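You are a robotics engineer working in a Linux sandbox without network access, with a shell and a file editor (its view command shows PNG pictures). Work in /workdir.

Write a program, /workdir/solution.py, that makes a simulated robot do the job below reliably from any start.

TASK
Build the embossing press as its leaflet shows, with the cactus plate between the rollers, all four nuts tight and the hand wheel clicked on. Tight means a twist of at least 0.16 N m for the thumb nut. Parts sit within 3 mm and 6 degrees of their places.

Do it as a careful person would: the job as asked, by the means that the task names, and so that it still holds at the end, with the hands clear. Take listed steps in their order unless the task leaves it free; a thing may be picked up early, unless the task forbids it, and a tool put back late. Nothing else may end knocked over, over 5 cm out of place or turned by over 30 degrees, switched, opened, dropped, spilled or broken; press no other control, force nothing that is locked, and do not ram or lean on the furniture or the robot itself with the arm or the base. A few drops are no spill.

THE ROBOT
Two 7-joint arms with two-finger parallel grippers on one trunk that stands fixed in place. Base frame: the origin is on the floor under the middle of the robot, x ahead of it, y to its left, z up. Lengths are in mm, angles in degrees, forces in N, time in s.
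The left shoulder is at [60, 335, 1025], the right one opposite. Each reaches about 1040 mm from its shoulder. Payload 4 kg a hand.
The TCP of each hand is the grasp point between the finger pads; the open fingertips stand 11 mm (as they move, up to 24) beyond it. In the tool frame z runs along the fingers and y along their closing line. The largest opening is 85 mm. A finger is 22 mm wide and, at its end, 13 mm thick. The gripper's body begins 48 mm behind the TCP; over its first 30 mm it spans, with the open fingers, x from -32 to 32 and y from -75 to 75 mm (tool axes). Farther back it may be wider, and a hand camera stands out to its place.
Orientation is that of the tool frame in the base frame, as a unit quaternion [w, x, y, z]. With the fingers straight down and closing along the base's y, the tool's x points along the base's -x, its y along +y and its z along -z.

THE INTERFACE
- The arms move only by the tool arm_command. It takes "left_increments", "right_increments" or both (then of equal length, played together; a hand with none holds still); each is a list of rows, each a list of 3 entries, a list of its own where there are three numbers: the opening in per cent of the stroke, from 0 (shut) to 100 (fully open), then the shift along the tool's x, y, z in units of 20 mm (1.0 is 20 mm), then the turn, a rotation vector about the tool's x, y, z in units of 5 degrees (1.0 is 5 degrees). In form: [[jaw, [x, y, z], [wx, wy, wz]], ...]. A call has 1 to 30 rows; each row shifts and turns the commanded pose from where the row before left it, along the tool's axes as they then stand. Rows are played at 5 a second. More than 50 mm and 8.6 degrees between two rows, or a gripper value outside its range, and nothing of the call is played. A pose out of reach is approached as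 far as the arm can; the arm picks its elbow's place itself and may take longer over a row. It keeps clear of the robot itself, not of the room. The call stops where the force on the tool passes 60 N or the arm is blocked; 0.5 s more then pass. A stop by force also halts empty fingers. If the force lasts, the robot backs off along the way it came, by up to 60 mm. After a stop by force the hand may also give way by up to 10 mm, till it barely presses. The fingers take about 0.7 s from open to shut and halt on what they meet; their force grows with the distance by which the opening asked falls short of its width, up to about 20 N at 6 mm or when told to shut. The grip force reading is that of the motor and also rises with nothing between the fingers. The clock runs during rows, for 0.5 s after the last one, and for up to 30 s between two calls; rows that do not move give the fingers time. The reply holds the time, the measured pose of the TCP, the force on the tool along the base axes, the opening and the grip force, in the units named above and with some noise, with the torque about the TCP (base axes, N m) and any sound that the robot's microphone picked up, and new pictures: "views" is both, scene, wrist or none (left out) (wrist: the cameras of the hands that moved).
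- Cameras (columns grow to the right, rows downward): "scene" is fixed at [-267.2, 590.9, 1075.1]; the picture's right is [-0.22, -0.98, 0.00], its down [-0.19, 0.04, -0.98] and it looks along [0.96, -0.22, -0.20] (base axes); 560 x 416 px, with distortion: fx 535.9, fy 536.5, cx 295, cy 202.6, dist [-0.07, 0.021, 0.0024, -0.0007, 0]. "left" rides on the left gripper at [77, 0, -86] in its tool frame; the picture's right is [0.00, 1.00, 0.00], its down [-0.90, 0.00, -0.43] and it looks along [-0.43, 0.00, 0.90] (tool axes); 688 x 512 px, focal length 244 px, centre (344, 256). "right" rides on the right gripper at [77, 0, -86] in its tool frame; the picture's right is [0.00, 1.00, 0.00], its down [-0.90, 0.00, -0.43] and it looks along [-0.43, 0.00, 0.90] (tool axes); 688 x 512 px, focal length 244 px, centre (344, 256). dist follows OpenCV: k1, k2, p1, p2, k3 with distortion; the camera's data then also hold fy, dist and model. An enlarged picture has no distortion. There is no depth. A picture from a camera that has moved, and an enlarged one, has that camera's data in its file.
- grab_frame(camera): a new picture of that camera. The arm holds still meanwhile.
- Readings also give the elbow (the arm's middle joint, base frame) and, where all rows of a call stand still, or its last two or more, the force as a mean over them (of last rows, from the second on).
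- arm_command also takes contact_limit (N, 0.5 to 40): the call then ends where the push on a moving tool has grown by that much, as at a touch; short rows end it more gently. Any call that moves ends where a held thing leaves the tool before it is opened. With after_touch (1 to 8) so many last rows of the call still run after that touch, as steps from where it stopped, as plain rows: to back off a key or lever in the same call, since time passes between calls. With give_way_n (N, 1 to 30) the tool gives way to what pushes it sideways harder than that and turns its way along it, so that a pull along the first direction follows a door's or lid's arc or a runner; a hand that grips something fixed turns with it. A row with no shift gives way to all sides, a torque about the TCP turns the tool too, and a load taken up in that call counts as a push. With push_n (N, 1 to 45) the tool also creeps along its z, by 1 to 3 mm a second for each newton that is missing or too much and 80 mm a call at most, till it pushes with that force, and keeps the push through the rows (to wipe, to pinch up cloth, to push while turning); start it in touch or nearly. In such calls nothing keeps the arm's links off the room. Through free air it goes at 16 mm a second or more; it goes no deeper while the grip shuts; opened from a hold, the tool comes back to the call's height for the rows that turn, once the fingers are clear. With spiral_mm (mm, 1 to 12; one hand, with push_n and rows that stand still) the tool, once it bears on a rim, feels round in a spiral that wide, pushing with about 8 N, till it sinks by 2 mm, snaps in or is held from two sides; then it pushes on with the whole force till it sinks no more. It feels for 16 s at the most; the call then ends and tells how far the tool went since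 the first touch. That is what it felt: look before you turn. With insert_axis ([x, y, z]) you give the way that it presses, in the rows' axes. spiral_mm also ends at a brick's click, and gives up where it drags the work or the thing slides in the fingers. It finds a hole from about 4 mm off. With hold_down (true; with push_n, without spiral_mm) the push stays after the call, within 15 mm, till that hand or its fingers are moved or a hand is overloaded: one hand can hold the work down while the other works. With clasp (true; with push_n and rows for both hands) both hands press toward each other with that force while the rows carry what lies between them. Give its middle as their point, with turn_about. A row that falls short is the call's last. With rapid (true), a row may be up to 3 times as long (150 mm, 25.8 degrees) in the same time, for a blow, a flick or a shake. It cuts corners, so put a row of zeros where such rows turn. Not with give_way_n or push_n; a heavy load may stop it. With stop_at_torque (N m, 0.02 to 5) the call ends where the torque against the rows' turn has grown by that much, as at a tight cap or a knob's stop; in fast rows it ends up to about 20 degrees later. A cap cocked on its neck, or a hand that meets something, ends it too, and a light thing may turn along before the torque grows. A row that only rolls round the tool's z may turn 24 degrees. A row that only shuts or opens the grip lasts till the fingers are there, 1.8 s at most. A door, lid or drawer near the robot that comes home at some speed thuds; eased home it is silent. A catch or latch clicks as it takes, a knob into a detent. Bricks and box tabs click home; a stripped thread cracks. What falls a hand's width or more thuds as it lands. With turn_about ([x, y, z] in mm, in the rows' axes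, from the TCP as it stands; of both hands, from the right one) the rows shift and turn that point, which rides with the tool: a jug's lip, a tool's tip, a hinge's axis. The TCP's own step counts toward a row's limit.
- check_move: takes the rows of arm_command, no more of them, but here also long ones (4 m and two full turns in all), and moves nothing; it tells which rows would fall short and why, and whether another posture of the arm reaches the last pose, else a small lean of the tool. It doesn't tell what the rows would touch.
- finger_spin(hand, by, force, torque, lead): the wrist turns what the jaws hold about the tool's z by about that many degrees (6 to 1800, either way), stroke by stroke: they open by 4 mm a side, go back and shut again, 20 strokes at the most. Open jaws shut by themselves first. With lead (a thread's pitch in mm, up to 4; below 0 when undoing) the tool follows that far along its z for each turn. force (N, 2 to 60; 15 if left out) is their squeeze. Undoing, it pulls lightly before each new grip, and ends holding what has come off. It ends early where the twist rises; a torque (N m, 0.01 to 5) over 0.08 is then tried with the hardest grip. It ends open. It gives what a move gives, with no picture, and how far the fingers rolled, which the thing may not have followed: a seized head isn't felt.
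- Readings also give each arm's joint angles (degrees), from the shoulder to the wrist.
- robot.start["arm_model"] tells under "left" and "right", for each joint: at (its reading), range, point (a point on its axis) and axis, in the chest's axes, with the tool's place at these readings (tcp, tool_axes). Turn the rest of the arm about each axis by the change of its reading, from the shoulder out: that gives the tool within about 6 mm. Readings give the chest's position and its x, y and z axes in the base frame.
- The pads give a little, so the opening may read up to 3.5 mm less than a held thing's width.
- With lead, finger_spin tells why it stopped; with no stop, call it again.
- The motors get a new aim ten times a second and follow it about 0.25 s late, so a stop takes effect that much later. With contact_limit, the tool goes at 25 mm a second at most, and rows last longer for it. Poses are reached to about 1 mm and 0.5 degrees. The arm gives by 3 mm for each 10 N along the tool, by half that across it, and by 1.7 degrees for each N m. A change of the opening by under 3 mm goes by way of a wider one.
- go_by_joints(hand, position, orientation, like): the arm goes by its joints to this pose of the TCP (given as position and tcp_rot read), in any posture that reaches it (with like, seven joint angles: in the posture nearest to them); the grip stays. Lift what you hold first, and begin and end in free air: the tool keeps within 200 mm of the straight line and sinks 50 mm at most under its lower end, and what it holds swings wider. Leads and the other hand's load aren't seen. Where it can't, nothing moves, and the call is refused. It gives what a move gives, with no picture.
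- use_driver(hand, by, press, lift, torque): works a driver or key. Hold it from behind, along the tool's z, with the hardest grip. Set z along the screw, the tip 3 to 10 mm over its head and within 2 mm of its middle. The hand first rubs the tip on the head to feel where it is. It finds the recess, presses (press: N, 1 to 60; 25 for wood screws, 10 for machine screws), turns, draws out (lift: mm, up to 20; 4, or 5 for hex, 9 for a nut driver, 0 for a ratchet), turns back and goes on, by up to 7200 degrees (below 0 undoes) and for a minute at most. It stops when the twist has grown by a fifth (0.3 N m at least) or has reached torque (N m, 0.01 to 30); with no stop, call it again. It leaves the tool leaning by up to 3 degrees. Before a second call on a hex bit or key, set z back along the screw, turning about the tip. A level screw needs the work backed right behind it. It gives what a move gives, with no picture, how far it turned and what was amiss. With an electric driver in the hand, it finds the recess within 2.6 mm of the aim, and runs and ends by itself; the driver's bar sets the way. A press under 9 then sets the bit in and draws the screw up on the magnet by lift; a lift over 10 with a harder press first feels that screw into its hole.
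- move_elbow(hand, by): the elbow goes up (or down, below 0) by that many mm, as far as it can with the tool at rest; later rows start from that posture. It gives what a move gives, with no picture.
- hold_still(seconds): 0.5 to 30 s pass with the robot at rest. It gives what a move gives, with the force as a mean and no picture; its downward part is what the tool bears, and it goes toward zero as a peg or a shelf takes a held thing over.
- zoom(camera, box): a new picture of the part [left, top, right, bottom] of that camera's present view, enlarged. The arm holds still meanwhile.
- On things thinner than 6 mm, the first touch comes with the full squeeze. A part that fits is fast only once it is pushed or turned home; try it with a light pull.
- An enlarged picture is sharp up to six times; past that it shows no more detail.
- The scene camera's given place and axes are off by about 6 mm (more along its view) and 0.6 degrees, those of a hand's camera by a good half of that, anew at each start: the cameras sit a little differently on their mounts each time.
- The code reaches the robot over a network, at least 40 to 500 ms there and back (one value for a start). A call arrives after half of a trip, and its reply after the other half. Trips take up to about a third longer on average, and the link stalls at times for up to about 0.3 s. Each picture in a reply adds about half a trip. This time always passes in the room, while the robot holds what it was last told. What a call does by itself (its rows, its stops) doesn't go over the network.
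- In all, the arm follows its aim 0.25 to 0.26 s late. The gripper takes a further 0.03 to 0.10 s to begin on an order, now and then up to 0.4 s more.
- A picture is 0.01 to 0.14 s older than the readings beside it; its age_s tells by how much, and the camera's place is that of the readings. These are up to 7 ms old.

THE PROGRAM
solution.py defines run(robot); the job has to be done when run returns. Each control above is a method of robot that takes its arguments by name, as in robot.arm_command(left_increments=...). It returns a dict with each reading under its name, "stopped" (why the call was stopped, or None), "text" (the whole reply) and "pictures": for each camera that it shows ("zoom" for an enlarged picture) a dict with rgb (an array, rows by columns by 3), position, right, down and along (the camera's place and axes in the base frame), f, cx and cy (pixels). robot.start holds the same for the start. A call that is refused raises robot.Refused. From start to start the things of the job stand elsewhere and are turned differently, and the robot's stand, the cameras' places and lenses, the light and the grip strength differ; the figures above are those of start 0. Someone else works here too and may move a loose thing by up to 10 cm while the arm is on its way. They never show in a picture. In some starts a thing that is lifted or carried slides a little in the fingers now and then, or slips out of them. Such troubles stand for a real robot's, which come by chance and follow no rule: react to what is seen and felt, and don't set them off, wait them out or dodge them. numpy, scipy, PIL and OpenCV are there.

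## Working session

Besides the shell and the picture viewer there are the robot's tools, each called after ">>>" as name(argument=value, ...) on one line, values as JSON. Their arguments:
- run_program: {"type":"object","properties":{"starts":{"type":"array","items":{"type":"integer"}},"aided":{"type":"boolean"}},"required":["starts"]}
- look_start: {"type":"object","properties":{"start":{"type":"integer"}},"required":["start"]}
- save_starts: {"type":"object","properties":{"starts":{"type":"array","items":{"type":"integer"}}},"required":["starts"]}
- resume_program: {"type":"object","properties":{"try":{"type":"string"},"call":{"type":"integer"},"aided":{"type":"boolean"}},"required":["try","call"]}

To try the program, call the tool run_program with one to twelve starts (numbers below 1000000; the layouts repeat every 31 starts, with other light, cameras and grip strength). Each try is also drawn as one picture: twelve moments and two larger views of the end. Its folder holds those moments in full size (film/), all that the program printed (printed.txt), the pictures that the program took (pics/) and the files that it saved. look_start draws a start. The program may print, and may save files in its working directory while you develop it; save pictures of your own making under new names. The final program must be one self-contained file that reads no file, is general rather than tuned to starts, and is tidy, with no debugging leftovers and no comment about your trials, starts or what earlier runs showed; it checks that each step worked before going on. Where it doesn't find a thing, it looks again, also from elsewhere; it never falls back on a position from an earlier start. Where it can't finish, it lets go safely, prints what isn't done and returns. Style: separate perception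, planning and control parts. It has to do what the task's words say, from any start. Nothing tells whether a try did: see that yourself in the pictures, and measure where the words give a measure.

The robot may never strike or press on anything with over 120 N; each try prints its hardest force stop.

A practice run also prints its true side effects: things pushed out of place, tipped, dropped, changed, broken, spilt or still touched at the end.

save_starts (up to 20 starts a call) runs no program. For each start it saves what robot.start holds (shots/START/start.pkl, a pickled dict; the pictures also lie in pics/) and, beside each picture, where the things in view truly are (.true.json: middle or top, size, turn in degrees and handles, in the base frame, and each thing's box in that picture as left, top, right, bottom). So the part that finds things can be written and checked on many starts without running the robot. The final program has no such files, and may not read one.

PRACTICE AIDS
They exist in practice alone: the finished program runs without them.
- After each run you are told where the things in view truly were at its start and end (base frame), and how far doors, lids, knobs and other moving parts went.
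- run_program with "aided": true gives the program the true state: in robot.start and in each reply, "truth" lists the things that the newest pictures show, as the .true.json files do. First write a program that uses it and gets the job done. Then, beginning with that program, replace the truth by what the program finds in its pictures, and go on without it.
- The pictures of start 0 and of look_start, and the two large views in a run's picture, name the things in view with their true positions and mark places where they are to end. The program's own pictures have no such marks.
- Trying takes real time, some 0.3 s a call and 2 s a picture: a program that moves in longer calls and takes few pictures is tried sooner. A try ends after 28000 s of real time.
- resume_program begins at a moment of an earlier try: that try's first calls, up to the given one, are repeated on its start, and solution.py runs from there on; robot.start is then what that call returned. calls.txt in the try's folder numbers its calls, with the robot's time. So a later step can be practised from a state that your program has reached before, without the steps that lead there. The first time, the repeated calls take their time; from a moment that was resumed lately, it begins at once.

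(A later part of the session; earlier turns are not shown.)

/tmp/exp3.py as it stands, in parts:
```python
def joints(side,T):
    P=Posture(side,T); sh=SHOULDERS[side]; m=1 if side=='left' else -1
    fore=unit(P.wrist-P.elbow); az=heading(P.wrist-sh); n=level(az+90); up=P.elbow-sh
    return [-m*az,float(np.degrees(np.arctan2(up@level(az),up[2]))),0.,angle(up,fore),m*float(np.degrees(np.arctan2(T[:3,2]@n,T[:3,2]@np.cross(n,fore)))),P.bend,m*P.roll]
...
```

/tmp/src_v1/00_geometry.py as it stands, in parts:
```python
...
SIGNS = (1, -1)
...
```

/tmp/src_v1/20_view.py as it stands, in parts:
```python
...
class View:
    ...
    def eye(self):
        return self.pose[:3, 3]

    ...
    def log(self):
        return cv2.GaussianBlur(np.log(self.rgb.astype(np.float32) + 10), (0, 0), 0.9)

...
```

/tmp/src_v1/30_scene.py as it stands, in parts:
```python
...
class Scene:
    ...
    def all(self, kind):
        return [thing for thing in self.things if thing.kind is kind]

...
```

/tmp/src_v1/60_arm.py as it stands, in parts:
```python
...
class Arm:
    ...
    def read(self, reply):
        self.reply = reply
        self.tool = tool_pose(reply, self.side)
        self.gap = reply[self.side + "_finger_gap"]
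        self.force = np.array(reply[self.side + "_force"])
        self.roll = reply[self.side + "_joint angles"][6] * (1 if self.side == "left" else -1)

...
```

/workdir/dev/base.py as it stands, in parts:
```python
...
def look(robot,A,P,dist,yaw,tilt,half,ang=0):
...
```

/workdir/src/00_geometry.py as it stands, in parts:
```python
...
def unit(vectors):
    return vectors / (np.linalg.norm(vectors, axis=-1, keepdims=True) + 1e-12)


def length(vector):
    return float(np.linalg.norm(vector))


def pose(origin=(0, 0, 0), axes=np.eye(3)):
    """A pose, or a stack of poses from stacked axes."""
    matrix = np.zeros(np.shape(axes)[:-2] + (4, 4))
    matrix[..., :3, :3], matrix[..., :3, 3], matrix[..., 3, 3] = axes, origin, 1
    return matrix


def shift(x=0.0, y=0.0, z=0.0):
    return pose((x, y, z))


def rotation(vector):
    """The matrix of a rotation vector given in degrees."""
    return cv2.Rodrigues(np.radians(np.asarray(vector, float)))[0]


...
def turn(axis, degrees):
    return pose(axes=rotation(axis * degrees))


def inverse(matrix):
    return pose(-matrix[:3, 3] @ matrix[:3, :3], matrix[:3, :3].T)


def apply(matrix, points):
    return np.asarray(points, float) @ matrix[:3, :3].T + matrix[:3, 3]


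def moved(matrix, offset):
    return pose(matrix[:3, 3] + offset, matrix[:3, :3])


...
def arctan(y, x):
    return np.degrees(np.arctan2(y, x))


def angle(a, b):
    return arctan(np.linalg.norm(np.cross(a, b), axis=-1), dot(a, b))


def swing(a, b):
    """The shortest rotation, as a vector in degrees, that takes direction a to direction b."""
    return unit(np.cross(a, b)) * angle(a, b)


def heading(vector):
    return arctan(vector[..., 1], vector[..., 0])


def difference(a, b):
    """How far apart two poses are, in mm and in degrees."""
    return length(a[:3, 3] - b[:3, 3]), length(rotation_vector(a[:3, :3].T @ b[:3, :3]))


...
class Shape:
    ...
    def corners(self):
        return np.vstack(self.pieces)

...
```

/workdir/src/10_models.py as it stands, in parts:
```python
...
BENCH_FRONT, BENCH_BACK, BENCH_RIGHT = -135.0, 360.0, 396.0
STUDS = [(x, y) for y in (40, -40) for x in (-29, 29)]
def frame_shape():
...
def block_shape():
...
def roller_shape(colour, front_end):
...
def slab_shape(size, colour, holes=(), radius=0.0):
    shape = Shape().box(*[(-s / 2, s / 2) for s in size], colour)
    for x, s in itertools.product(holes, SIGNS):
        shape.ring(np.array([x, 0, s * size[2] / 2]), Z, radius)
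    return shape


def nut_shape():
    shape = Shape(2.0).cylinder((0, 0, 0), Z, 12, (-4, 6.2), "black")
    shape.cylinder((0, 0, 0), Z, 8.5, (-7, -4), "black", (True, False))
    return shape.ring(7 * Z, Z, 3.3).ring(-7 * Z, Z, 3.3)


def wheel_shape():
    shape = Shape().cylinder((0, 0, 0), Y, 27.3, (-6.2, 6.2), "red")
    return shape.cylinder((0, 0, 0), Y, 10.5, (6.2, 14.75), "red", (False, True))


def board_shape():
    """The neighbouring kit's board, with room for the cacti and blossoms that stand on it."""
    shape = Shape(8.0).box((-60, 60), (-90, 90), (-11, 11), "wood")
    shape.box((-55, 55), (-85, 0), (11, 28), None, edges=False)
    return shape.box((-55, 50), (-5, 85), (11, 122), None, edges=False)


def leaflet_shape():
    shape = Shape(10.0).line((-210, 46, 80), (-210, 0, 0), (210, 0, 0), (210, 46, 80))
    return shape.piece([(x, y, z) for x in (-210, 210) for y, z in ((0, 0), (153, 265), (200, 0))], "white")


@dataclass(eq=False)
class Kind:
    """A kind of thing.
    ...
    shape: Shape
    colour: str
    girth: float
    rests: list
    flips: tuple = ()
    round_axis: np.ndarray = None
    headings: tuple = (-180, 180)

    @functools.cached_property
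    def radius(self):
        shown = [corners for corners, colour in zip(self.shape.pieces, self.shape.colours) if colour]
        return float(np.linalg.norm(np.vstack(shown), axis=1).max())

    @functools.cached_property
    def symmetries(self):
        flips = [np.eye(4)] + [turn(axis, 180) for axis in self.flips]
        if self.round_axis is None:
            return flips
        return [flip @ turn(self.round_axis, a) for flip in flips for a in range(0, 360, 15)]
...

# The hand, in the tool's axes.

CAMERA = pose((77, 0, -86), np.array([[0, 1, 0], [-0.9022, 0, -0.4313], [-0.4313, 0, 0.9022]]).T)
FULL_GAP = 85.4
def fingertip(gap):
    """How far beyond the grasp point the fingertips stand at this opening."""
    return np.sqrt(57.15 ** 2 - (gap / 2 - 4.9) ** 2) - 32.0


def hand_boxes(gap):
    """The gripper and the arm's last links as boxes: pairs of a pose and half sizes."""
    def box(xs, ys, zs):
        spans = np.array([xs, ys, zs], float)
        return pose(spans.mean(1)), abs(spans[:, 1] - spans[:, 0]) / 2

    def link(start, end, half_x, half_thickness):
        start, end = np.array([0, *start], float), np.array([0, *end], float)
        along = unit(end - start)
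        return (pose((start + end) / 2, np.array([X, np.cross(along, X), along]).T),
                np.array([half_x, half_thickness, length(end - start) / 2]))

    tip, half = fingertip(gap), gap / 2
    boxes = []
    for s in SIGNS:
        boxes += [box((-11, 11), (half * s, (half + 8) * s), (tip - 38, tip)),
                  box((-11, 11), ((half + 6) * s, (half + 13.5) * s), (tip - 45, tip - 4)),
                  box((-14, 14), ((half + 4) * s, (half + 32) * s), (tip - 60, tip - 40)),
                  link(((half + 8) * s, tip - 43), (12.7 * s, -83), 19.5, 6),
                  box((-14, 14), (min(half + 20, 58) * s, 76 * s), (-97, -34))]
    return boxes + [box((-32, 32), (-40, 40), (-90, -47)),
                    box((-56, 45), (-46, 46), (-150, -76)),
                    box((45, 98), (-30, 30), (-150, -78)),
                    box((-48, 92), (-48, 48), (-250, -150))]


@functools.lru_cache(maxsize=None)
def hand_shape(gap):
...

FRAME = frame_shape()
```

View /workdir/view/a.png

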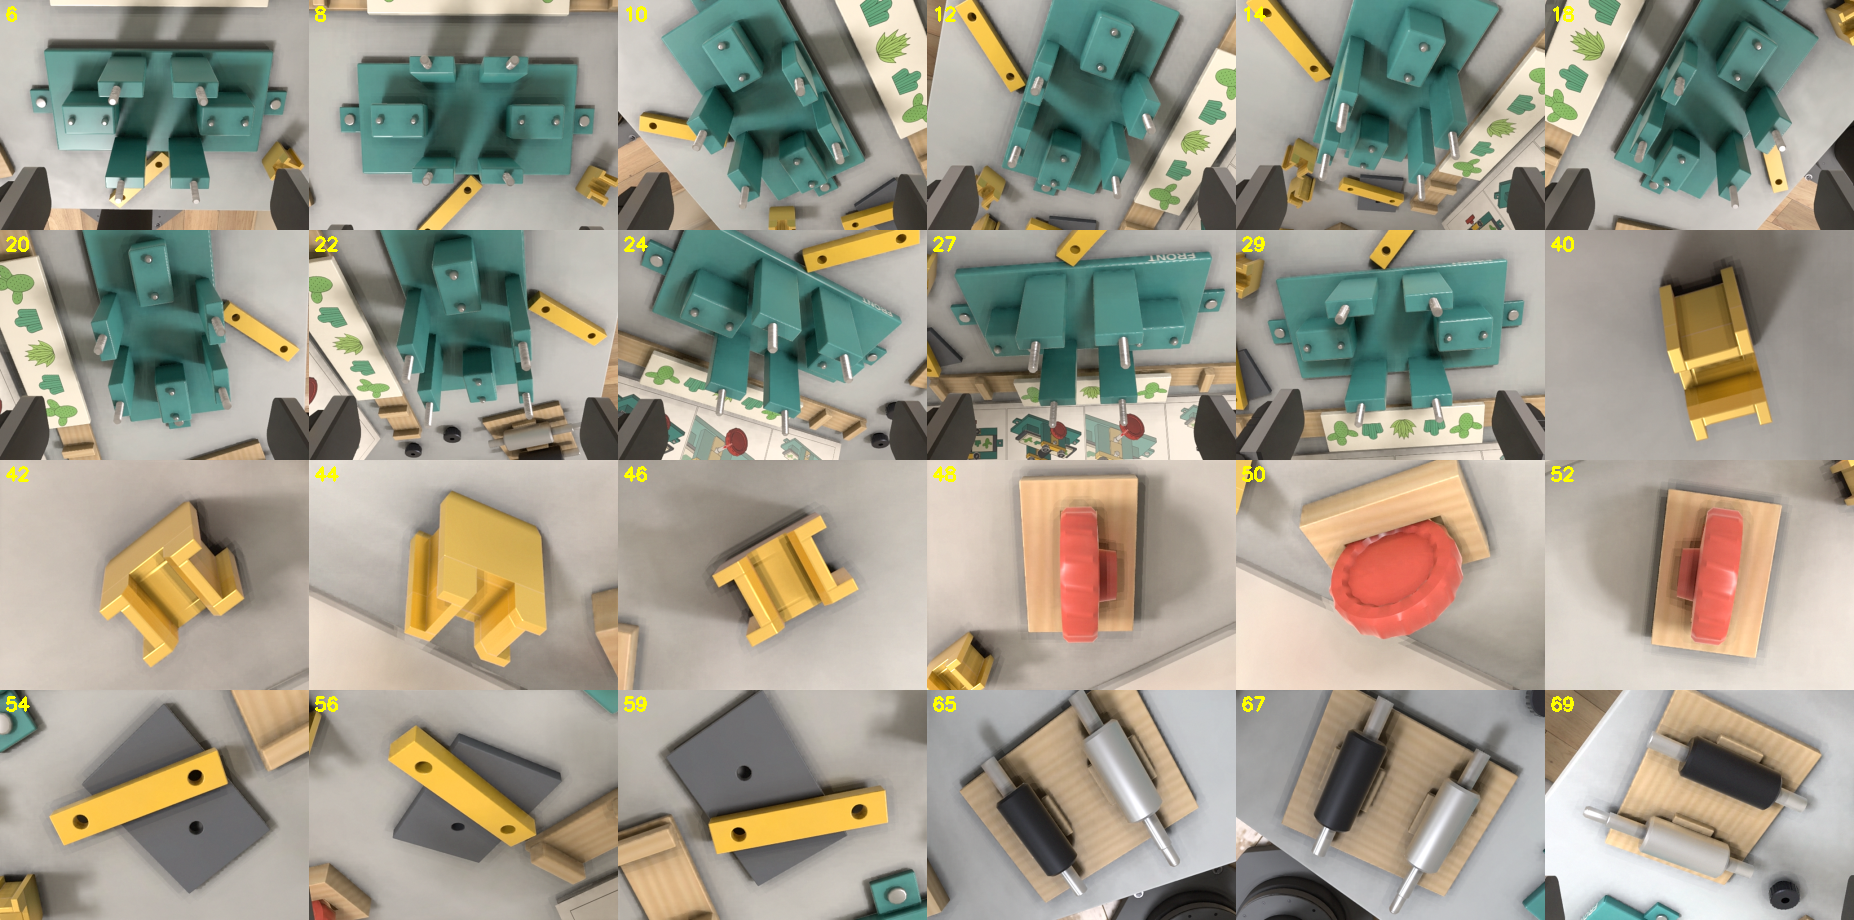

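```bash
cd /workdir; python3 - <<'E'
s=open('src/10_models.py').read()
a=s.index('@dataclass(eq=False)\nclass Kind'); b=s.index('# The hand, in the tool')
s=s[:a]+'''@dataclass(frozen=True)
class Pinch:
    """A pair of faces that the pads can bear on: their normal, the width between them and their extent.

    The grip may be moved along the faces to each of the offsets.
    """
    axis: int
    width: float
    spans: tuple
    offsets: tuple = ((0, 0, 0),)


@dataclass(eq=False)
class Kind:
    """A kind of thing, modelled as it sits in the press.

    girth: the least width of a patch of its colour that is worth a closer look.
    rests: the ways it can lie, the usual one first, as its upward axis and its middle's height.
    flips: the axes about which a half turn leaves it the same; round_axis: any turn does.
    near_flip: an axis about which a half turn leaves it only nearly the same.
    """
    name: str
    shape: Shape
    colour: str
    girth: float
    rests: list
    count: int = 1
    pinches: tuple = ()
    flips: tuple = ()
    round_axis: np.ndarray = None
    near_flip: np.ndarray = None
    headings: tuple = (-180, 180)

    @functools.cached_property
    def radius(self):
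        shown = [corners for corners, colour in zip(self.shape.pieces, self.shape.colours) if colour]
        return float(np.linalg.norm(np.vstack(shown), axis=1).max())

    @functools.cached_property
    def symmetries(self):
        flips = [np.eye(4)] + [turn(axis, 180) for axis in self.flips]
        if self.round_axis is None:
            return np.array(flips)
        return np.array([flip @ turn(self.round_axis, a) for flip in flips for a in range(0, 360, 15)])

    def lowest(self, place):
        """How far the thing's lowest point is above the bench."""
        return float(apply(place, self.shape.corners)[:, 2].min())

    def nearest(self, place, other):
        """The pose that puts the thing at the same place and is turned least from another pose."""
        same = min(place @ self.symmetries, key=lambda turned: difference(turned, other)[1])
        if self.round_axis is None:
            return same
        tilt = swing(other[:3, :3] @ self.round_axis, same[:3, :3] @ self.round_axis)
        return pose(same[:3, 3], rotation(tilt) @ other[:3, :3])

    def squared(self, place):
        """The same place, with a round thing's x axis turned level."""
        if self.round_axis is None or abs(place[2, :3] @ self.round_axis) > 0.999:
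            return place
        level_x = unit(np.cross(place[:3, :3] @ self.round_axis, Z)) @ place[:3, :3]
        return place @ turn(self.round_axis, arctan(level_x @ np.cross(self.round_axis, X), level_x @ X))


def spread(axis, *distances):
    return tuple(tuple(d * axis) for d in sorted({sign * d for d in distances for sign in SIGNS}))


ROLLER_PINCH = Pinch(0, 26, ((0, 0), (-28, 28), (-4, 4)), spread(Y, 0, 8, 16))
BLOCK = Kind("bearing block", block_shape(), "gold", 10, [(Z, 16), (Y, 9.5), (X, 14), (-Z, 16)], 4,
             (Pinch(1, 19, ((-14, 14), (0, 0), (-15, 16))), Pinch(0, 28, ((0, 0), (-9.5, 9.5), (-15, 16)))), (Z,))
STEEL_ROLLER = Kind("steel roller", roller_shape("steel", -72), "steel", 15, [(Z, 21), (Z, 13)], 1,
                    (ROLLER_PINCH,), round_axis=Y, near_flip=Z)
BLACK_ROLLER = Kind("black roller", roller_shape("black", -53), "black", 17, [(Z, 21), (Z, 13)], 1,
                    (ROLLER_PINCH,), (Z,), Y)
FEED_TABLE = Kind("feed table", slab_shape((80, 54, 6), "slate", (-14, 14), 3.5), "slate", 17, [(Z, 3)], 2,
                  (Pinch(1, 54, ((-40, 40), (0, 0), (-3, 3)), spread(X, 0, 7, 14, 24)),
                   Pinch(0, 80, ((0, 0), (-27, 27), (-3, 3)), spread(Y, 0, 8, 16))), (X, Y, Z))
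PLATE = Kind("cactus plate", slab_shape((170, 52, 6), "cream"), "cream", 24, [(Z, 19), (Z, 3)], 1,
             (Pinch(1, 52, ((-85, 85), (0, 0), (-3, 3)), spread(X, 0, 20, 40, 58, 66)),))
CAP_BAR = Kind("cap bar", slab_shape((84, 16, 10), "gold", (-29, 29), 3.6), "gold", 7, [(Z, 5), (Y, 8)], 2,
               (Pinch(1, 16, ((-42, 42), (0, 0), (-5, 5)), spread(X, 0, 10, 20, 28)),
                Pinch(2, 10, ((-42, 42), (-8, 8), (0, 0)), spread(X, 0, 20))), (X, Y, Z))
NUT = Kind("thumb nut", nut_shape(), "black", 9, [(Z, 7), (-Z, 7), (X, 12)], 4,
           (Pinch(0, 24, ((0, 0), (-4, 4), (-4, 6))),), round_axis=Z, near_flip=X)
WHEEL = Kind("hand wheel", wheel_shape(), "red", 9, [(Z, 31), (Y, 7), (-Y, 14.75)], 1,
             (Pinch(0, 55, ((0, 0), (-6, 6), (-8, 8))),), round_axis=Y, near_flip=Z)
PARTS = [PLATE, WHEEL, BLACK_ROLLER, FEED_TABLE, CAP_BAR, BLOCK, NUT, STEEL_ROLLER]
LEAFLET = Kind("leaflet", leaflet_shape(), "white", 0, [(Z, 0)], 2)
BOARD = Kind("garden board", board_shape(), "wood", 45, [(Z, 11)], headings=(-9, 10))


@dataclass(eq=False)
class Step:
    """A step of the leaflet. The part comes in straight, first meets the press at the entry and is last
    looked at from the standoff; both are distances from its seat."""
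    name: str
    kind: Kind
    seat: np.ndarray
    entry: float
    standoff: float
    way_in: tuple = (0, 0, -1)

    def before_seat(self, distance):
        return moved(self.seat, -distance * np.array(self.way_in))


SIDES = (("back", 40), ("front", -40))
STEPS = [*[Step(f"lower {side} block", BLOCK, shift(0, y, 26), 65, 74) for side, y in SIDES],
         Step("steel roller", STEEL_ROLLER, shift(0, 0, 36.5), 10.5, 52),
         *[Step(f"upper {side} block", BLOCK, shift(0, y, 58), 33, 42) for side, y in SIDES],
         *[Step(f"{side} feed table", FEED_TABLE, shift(x, 0, 46), 5.6, 15) for side, x in (("right", 58), ("left", -58))],
         Step("cactus plate", PLATE, shift(0, 0, 52.5), 2, 32),
         Step("black roller", BLACK_ROLLER, shift(0, 0, 68.5), 10.5, 20),
         *[Step(f"{side} cap bar", CAP_BAR, shift(0, y, 80), 21, 28) for side, y in SIDES],
         *[Step(f"thumb nut {k + 1}", NUT, shift(x, y, 92), 11, 19) for k, (x, y) in enumerate(STUDS)],
         Step("hand wheel", WHEEL, shift(0, -70.75, 36.5), 16, 24, (0, 1, 0))]


'''+s[b:]
s=s.replace('''def hand_boxes(gap):
    """The gripper and the arm's last links as boxes: pairs of a pose and half sizes."""''','''@functools.cache
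def hand_boxes(gap):
    """The fingers, the gripper and the arm's last links as boxes: pairs of a pose and half sizes."""''').replace('@functools.lru_cache(maxsize=None)','@functools.cache')
s=s.replace('''

FRAME = frame_shape()''','').replace('''def spread(''','''FRAME = frame_shape()


def spread(''')
open('src/10_models.py','w').write(s)
E
cat > src/40_planning.py <<'E'


# ======================================================================================
# Planning: reach, clearance and paths
# ======================================================================================

UPPER_ARM, FOREARM, HAND = 421.0, 314.4, 309.5
JOINT_RADIUS = 62.0
WALLS = np.array([[-1, 0, 0, BENCH_RIGHT - 4], [0, -1, 0, BENCH_BACK - 4]])


def pointing(direction, camera_side):
    """The tool's axes with the fingers along a direction and the camera toward a side."""
    y = unit(np.cross(direction, camera_side))
    return np.stack([np.cross(y, direction), y, direction], -1)


def level(azimuth):
    radians = np.radians(azimuth)
    return np.stack([np.cos(radians), np.sin(radians), 0 * radians], -1)


def links(shoulder, joints):
    """The poses of the elbow, the wrist and the tool at these joint angles."""
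    azimuth, lean, swivel, flex, twist, bend, roll = joints
    elbow = shoulder @ turn(Z, azimuth) @ turn(Y, lean) @ turn(Z, swivel) @ shift(z=UPPER_ARM)
    wrist = elbow @ turn(Y, flex) @ shift(z=FOREARM) @ turn(Z, twist)
    return elbow, wrist, wrist @ turn(Y, bend) @ shift(z=HAND) @ turn(Z, 180 + roll)


class Posture:
    """How an arm stands, elbow up, with its tool at a pose or at each of a stack of poses.

    spare tells how far it is from its nearest limit; below 0 the pose is out of reach.
    """

    def __init__(self, shoulder, tool):
        tool = inverse(shoulder) @ tool
        fingers = tool[..., :3, 2]
        wrist = tool[..., :3, 3] - HAND * fingers
        stretch, azimuth = np.linalg.norm(wrist, axis=-1), heading(wrist)
        along = (UPPER_ARM ** 2 - FOREARM ** 2 + stretch ** 2) / (2 * stretch)
        lean = angle(wrist, Z) - np.degrees(np.arccos(np.minimum(along / UPPER_ARM, 1)))
        elbow = UPPER_ARM * (np.sin(np.radians(lean))[..., None] * level(azimuth) + np.cos(np.radians(lean))[..., None] * Z)
        forearm, sideways = unit(wrist - elbow), level(azimuth + 90)
        twist = arctan(dot(fingers, sideways), dot(fingers, np.cross(sideways, forearm)))
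        bend = angle(forearm, fingers)
        self.roll = -arctan(dot(forearm, tool[..., :3, 1]), dot(forearm, tool[..., :3, 0]))
        self.joints = np.stack([azimuth, lean, 0 * lean, angle(elbow, forearm), twist, bend, self.roll], -1)
        self.spare = np.min([(722 - stretch) / 2, (stretch - 290) / 2, 111 - bend, bend - 20, 125 - abs(twist),
                             163 - abs(self.roll), 120 - abs(azimuth)], 0)


class Obstacles:
    """What a hand has to keep clear of: the walls, and things given by points on their surfaces."""

    def __init__(self, clouds):
        self.points = np.vstack([np.zeros((0, 3)), *clouds])

    def near(self, point, radius):
        return Obstacles([self.points[np.linalg.norm(self.points - point, axis=1) < radius]])

    def clearance(self, tool, boxes, limit):
        """The least distance, up to a limit, from boxes given in the tool's axes to a thing or a wall."""
        places, halves = (np.array(column) for column in zip(*boxes))
        centres, axes = places[:, :3, 3], places[:, :3, :3]
        normals = WALLS[:, :3] @ tool[:3, :3]
        gaps = WALLS @ tool[:, 3] + centres @ normals.T - (abs(normals @ axes) * halves[:, None]).sum(2)
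        extents = (abs(axes) * halves[:, None]).sum(2) + limit
        local = apply(inverse(tool), self.points)
        local = local[((local > (centres - extents).min(0)) & (local < (centres + extents).max(0))).all(1)]
        beyond = abs((local - centres[:, None]) @ axes) - halves[:, None]
        distances = np.linalg.norm(np.maximum(beyond, 0), axis=2) + np.minimum(beyond.max(2), 0)
        return float(min(gaps.min(), distances.min(initial=limit)))


def height_over_bench(tool, boxes):
    """How far the lowest of the boxes is above the bench, for a tool pose or a stack of them."""
    up = tool[..., 2, :3]
    return tool[..., 2, 3] + np.min([up @ place[:3, 3] - abs(up @ place[:3, :3]) @ half for place, half in boxes], 0)


def wall_room(shoulder, joints):
    """The least distance from the elbow and the wrist to a wall."""
    return min((WALLS @ link[:, 3]).min() for link in links(shoulder, joints)[:2]) - JOINT_RADIUS


def held_box(kind, hold):
    """A box round a thing in the hand; hold is the thing's pose in the tool's axes."""
    low, high = kind.shape.corners.min(0), kind.shape.corners.max(0)
    return hold @ pose((low + high) / 2), (high - low) / 2


def routes(arm, start, joints, goal, boxes, obstacles, margin=12.0):
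    """Yields clear ways from a pose to a goal, the lowest first, as lists of stops for moves by the joints."""
    def lifted(tool, height):
        """The pose raised to a height, and drawn in as far as the arm's reach needs."""
        tool = moved(tool, max(0.0, height - tool[2, 3]) * Z)
        inward = unit((arm.shoulder - tool)[:3, 3] * [1, 1, 0])
        return moved(tool, 2.2 * max(0.0, 1 - Posture(arm.shoulder, tool).spare) * inward)

    def over_hub(tool, height):
        return pose((0, -70, height), tool[:3, :3])

    def candidates():
        yield []
        for height in min(start[2, 3], goal[2, 3]) + np.array([25, 50, 85, 130, 190, 260]):
            first, last = lifted(start, height), lifted(goal, height)
            yield from ([first], [last], [first, last])
            for middle in ([over_hub(start, height)], [over_hub(goal, height)],
                           [over_hub(start, height), over_hub(goal, height)]):
                yield from (middle, [first, *middle, last])

    def room(tool, angles):
        return min(obstacles.clearance(tool, boxes, margin + 3), height_over_bench(tool, boxes),
                   wall_room(arm.shoulder, angles))

    def passable(a, b):
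        (here, first), (there, last) = a, b
        errors = [tool[:3, 3] - links(arm.shoulder, angles)[2][:3, 3] for tool, angles in (a, b)]
        count = int(max(abs(last - first).max() / 6, difference(here, there)[0] / 14)) + 2
        for share in sorted(np.arange(1, count + 1) / count, key=lambda s: s * count % 4):
            angles = first + share * (last - first)
            tool = moved(links(arm.shoulder, angles)[2], errors[0] + share * (errors[1] - errors[0]))
            if tool[2, 3] < min(here[2, 3], there[2, 3]) - 45 or room(tool, angles) < needed:
                return False
        return True

    ends = (start, joints), (goal, Posture(arm.shoulder, goal).joints)
    needed = min([margin] + [room(*end) - 1.5 for end in ends])
    for stops in candidates():
        stops = [stop for stop in stops if min(difference(stop, end)[0] for end in (start, goal)) > 5]
        postures = [Posture(arm.shoulder, stop) for stop in stops]
        nodes = [ends[0], *[(stop, posture.joints) for stop, posture in zip(stops, postures)], ends[1]]
        if all(posture.spare > -2 for posture in postures) and all(passable(*leg) for leg in itertools.pairwise(nodes)):
            yield [*stops, goal]


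@functools.cache
def glances():
    """Directions from a camera to its target, each with tool axes that show the target above the fingers."""
    sights = [-Z] + [rotation(slant * level(a)) @ -Z for slant in (12, 24, 36, 48) for a in range(0, 360, 30)]
    turns = [CAMERA[:3, :3] @ rotation(bearing * Y) @ rotation(elevation * X)
             for elevation, bearing in ((28, 0), (20, 0), (12, 0), (15, 30), (15, -30))]
    found = [(sight, pointing(sight, level(azimuth + 7)) @ rotation(90 * Z) @ camera.T)
             for sight in sights for azimuth in range(0, 360, 20) for camera in turns]
    return tuple(np.array(column) for column in zip(*found))


def viewpoints(arm, points, distance, obstacles, hidden, earlier=(), wish=None):
    """Yields tool poses from which the hand's camera sees the points, the most fitting first.

    hidden tells what share of the points things hide from an eye. The camera keeps away from the
    earlier views' lines of sight. wish adds a cost for tool poses and their postures.
    """
    target = points.mean(0)
    sights, axes = glances()
    tools = pose(target - distance * sights - axes @ CAMERA[:3, 3], axes)
    cameras, posture = tools @ CAMERA, Posture(arm.shoulder, tools)
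    right, down, depth = np.moveaxis((points - cameras[:, None, :3, 3]) @ cameras[:, :3, :3], 2, 0)
    lost = ((down > 0.09 * depth) | (down < -depth) | (abs(right) > 1.35 * depth)).mean(1)
    cost = (200 * lost + 0.6 * angle(sights, -Z) + 0.3 * angle(axes[:, :, 2], -Z) + 2 * np.maximum(0, 12 - posture.spare)
            + abs(posture.joints - arm.joints).max(1) / 5 + (wish(tools, posture) if wish else 0))
    for view in earlier:
        cost += 3 * np.maximum(0, 32 - angle(sights, unit(target - view.eye)))
    distinct, which = np.unique(sights, axis=0, return_inverse=True)
    cost += 150 * np.array([hidden(points, target - distance * sight) for sight in distinct])[which.ravel()]
    boxes = hand_boxes(FULL_GAP)
    usable = np.nonzero((posture.spare > 2) & (height_over_bench(tools, boxes) > 35))[0]
    for k in usable[cost[usable].argsort()][:600]:
        if wall_room(arm.shoulder, posture.joints[k]) > 20 and obstacles.clearance(tools[k], boxes, 20) >= 20:
            yield tools[k]


def parking_poses(arm):
    """Poses that keep an idle arm out of the other's way, the most fitting first."""
    rated = []
    for azimuth in range(-70, 41, 10):
        direction = level(azimuth * arm.outward)
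        tool = arm.shoulder @ pose(310 * direction + 60 * Z, pointing(-Z, direction))
        rated.append((-Obstacles([]).clearance(tool, hand_boxes(FULL_GAP), 110) - 0.2 * azimuth, azimuth, tool))
    return [tool for _, _, tool in sorted(rated)]
E
cat > src/50_grips.py <<'E'


# ======================================================================================
# Planning: grips and transfers
# ======================================================================================

APPROACH = 42.0
LIFT = 30.0
BENCH_GAP = 1.3


@dataclass
class Grips:
    """All grips on a kind of thing: the tool's pose in the thing's axes, the width held and a cost."""
    tools: np.ndarray
    widths: np.ndarray
    costs: np.ndarray


@functools.cache
def grips_on(kind):
    """A grip costs more the less of the faces the pads cover and the farther they are from the middle."""
    tools, widths, costs = [], [], []
    for pinch in kind.pinches:
        axis = np.eye(3)[pinch.axis]
        face = np.array(list(itertools.product(*[np.arange(low + 0.5, high) if high > low else [0.0]
                                                 for low, high in pinch.spans])))
        ample = min(len(face), 22 * min(high - low for low, high in pinch.spans if high > low), 330)
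        bites = np.arange(-8, 13, 1.0)
        for degrees, sign in itertools.product(np.arange(0, 360, 7.5), SIGNS):
            fingers = rotation(degrees * axis) @ np.roll(axis, 1)
            axes = np.array([np.cross(sign * axis, fingers), sign * axis, fingers]).T
            behind = -(kind.shape.corners @ fingers).min()
            for offset in np.array(pinch.offsets, float):
                across, _, along = ((face - offset) @ axes).T
                pads = (abs(across) < 11) & (along < bites[:, None]) & (along > bites[:, None] - 36)
                for bite, pad in zip(bites, pads):
                    if pad.sum() >= 16 and behind + offset @ fingers + bite < 62 + kind.radius * (1 - abs(fingers[2])):
                        tools.append(pose(offset + (bite - fingertip(pinch.width)) * fingers, axes))
                        widths.append(pinch.width)
                        costs.append(12 * max(0, np.log(ample / pad.sum())) + 0.5 * length(face[pad].mean(0) @ axes * X)
                                     + 0.05 * bite + 15 * (pinch is not kind.pinches[0]))
    return Grips(np.array(tools), np.array(widths), np.array(costs))


@dataclass
class Stance:
    """A hand at a thing: the tool's pose, the opening with which it comes or goes, and a cost."""
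    tool: np.ndarray
    opening: float
    cost: float


class Stances:
    """For each grip on a thing at a place, how well an arm can stand there with it.

    The hand takes the thing up from there, or leaves it there after bringing it in along a way.
    """

    def __init__(self, arm, kind, place, obstacles, way_out=LIFT * Z, allowed=True, spinning=False):
        self.arm, self.grips, self.way_out, self.spinning = arm, grips_on(kind), way_out, spinning
        self.places = kind.squared(place) @ kind.symmetries
        self.obstacles = obstacles.near(place[:3, 3], 330)
        self.known = {}
        downward = -self.grips.tools[:, :3, 2] @ self.places[:, 2, :3].T
        pairs = np.nonzero((downward > (0.999 if spinning else 0.42)) & np.reshape(allowed, (-1, 1)))
        tools, widths = self.places[pairs[1]] @ self.grips.tools[pairs[0]], self.grips.widths[pairs[0]]
        clear = np.zeros(len(tools), bool)
        for width in set(widths):
            own = widths == width
            for boxes, gap in ((hand_boxes(width)[:10], BENCH_GAP), (hand_boxes(width)[10:], 8),
                               (hand_boxes(min(width + 9, FULL_GAP))[:10], BENCH_GAP)):
                own[own] = height_over_bench(tools[own], boxes) > gap
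            clear |= own
        tools, pairs = tools[clear], (pairs[0][clear], pairs[1][clear])
        posture = Posture(arm.shoulder, tools)
        spare = np.minimum(posture.spare, Posture(arm.shoulder, pose(tools[:, :3, 3] + way_out, tools[:, :3, :3])).spare)
        cost = (0.5 * angle(tools[:, :3, 2], -Z) + 1.5 * np.maximum(0, 8 - spare)
                + abs(posture.roll) / (6 if spinning else 40))
        self.costs = np.full(downward.shape, np.inf)
        self.costs[pairs] = np.where(spare > 0, cost, np.inf)
        self.least = self.costs.min(1)

    def room(self, tool, width, opening, limit):
        """The least clearance of the hand at the thing, on its way out with it and on its way without."""
        checks = [(tool, opening), (tool, width)]
        checks += [(tool @ shift(z=-APPROACH * share), opening) for share in (0.3, 0.65, 1)]
        checks += [(moved(tool, self.way_out * share), width) for share in (0.3, 0.65, 1)]
        checks += [(tool @ turn(Z, a), opening) for a in range(30, 360, 30) if self.spinning]
        for place, gap in checks:
            limit = min(limit, self.obstacles.clearance(place, hand_boxes(gap), limit))
            if limit < 1:
                break
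        return limit

    def best(self, grip):
        """The best clear stance with one of the grips, or None."""
        if grip not in self.known:
            found, width = None, self.grips.widths[grip]
            for k in self.costs[grip].argsort()[:14]:
                if self.costs[grip, k] >= (found.cost if found else np.inf):
                    break
                tool = self.places[k] @ self.grips.tools[grip]
                for spare, penalty in ((9, 4), (16, 0)):
                    opening = min(width + spare, FULL_GAP)
                    room = self.room(tool, width, opening, 5.0)
                    if room < 1 or wall_room(self.arm.shoulder, Posture(self.arm.shoulder, tool).joints) < 15:
                        break
                    cost = self.costs[grip, k] + penalty + 3 * (5 - room)
                    if found is None or cost < found.cost:
                        found = Stance(tool, opening, cost)
            self.known[grip] = found
        return self.known[grip]


@dataclass
class Transfer:
    """How an arm takes a thing from one place to another. hold is the thing's pose in the tool's axes."""
    arm: object
    hold: np.ndarray
    width: float
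    take: Stance
    leave: Stance
    cost: float


def plan_transfer(takes, leaves, bound=np.inf):
    """The best transfer by a grip that serves at both places and costs less than the bound, or None."""
    grips, best = takes.grips, None
    least = grips.costs + takes.least + leaves.least
    for tried, grip in enumerate(least.argsort()[:900]):
        if least[grip] >= bound - 2 or best and tried > 120:
            break
        leave = leaves.best(grip)
        take = leave and takes.best(grip)
        if take and grips.costs[grip] + take.cost + leave.cost < bound:
            bound = grips.costs[grip] + take.cost + leave.cost
            best = Transfer(takes.arm, inverse(grips.tools[grip]), grips.widths[grip], take, leave, bound)
    return best


def seat_stances(arm, step, obstacles):
    """The stances in which an arm can bring a step's part home."""
    way_out = step.before_seat(step.standoff)[:3, 3] - step.seat[:3, 3]
    pinch = step.kind.pinches[0]
    return Stances(arm, step.kind, step.seat, obstacles, way_out, grips_on(step.kind).widths == pinch.width,
                   spinning=step.kind is NUT)


def plan_staging(arms, thing, spots, obstacles, seats=None):
    """A transfer that lays a thing on a free spot, or None. Given stances at its seat, the thing is
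    laid so that it can go on from there; failing that, it is only turned on to another side."""
    kind = thing.kind
    takes = [Stances(arm, kind, thing.place, obstacles) for arm in arms]
    takes = [take for take in takes if np.isfinite(take.least).any()]
    now = max(kind.rests, key=lambda rest: (thing.place @ kind.symmetries)[:, 2, :3].dot(rest[0]).max())[0]
    others = [up for up, _ in kind.rests if abs(up @ now) < 0.5 and abs(up[2]) < 0.5]
    for up, onward in [(Z, seats)] + [(up, None) for up in others if abs(now[2]) > 0.5]:
        best = None
        for spot in spots:
            for degrees in range(0, 360, 360 if kind.round_axis is not None and kind.round_axis @ up else 30):
                place = pose(spot, rotation(degrees * Z) @ rotation(swing(up, Z)))
                place[2, 3] -= kind.lowest(place)
                for take in takes:
                    leave = Stances(take.arm, kind, place, obstacles, allowed=np.isfinite(take.least))
                    transfer = plan_transfer(take, leave, best.cost if best else np.inf)
                    if transfer and onward:
                        then = plan_transfer(Stances(onward.arm, kind, place, obstacles, allowed=np.isfinite(onward.least)), onward)
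                        transfer.cost += then.cost / 2 if then else np.inf
                    if transfer and transfer.cost < (best.cost if best else np.inf):
                        best = transfer
            if best:
                return best
    return None
E
```

```text
(no output)
```

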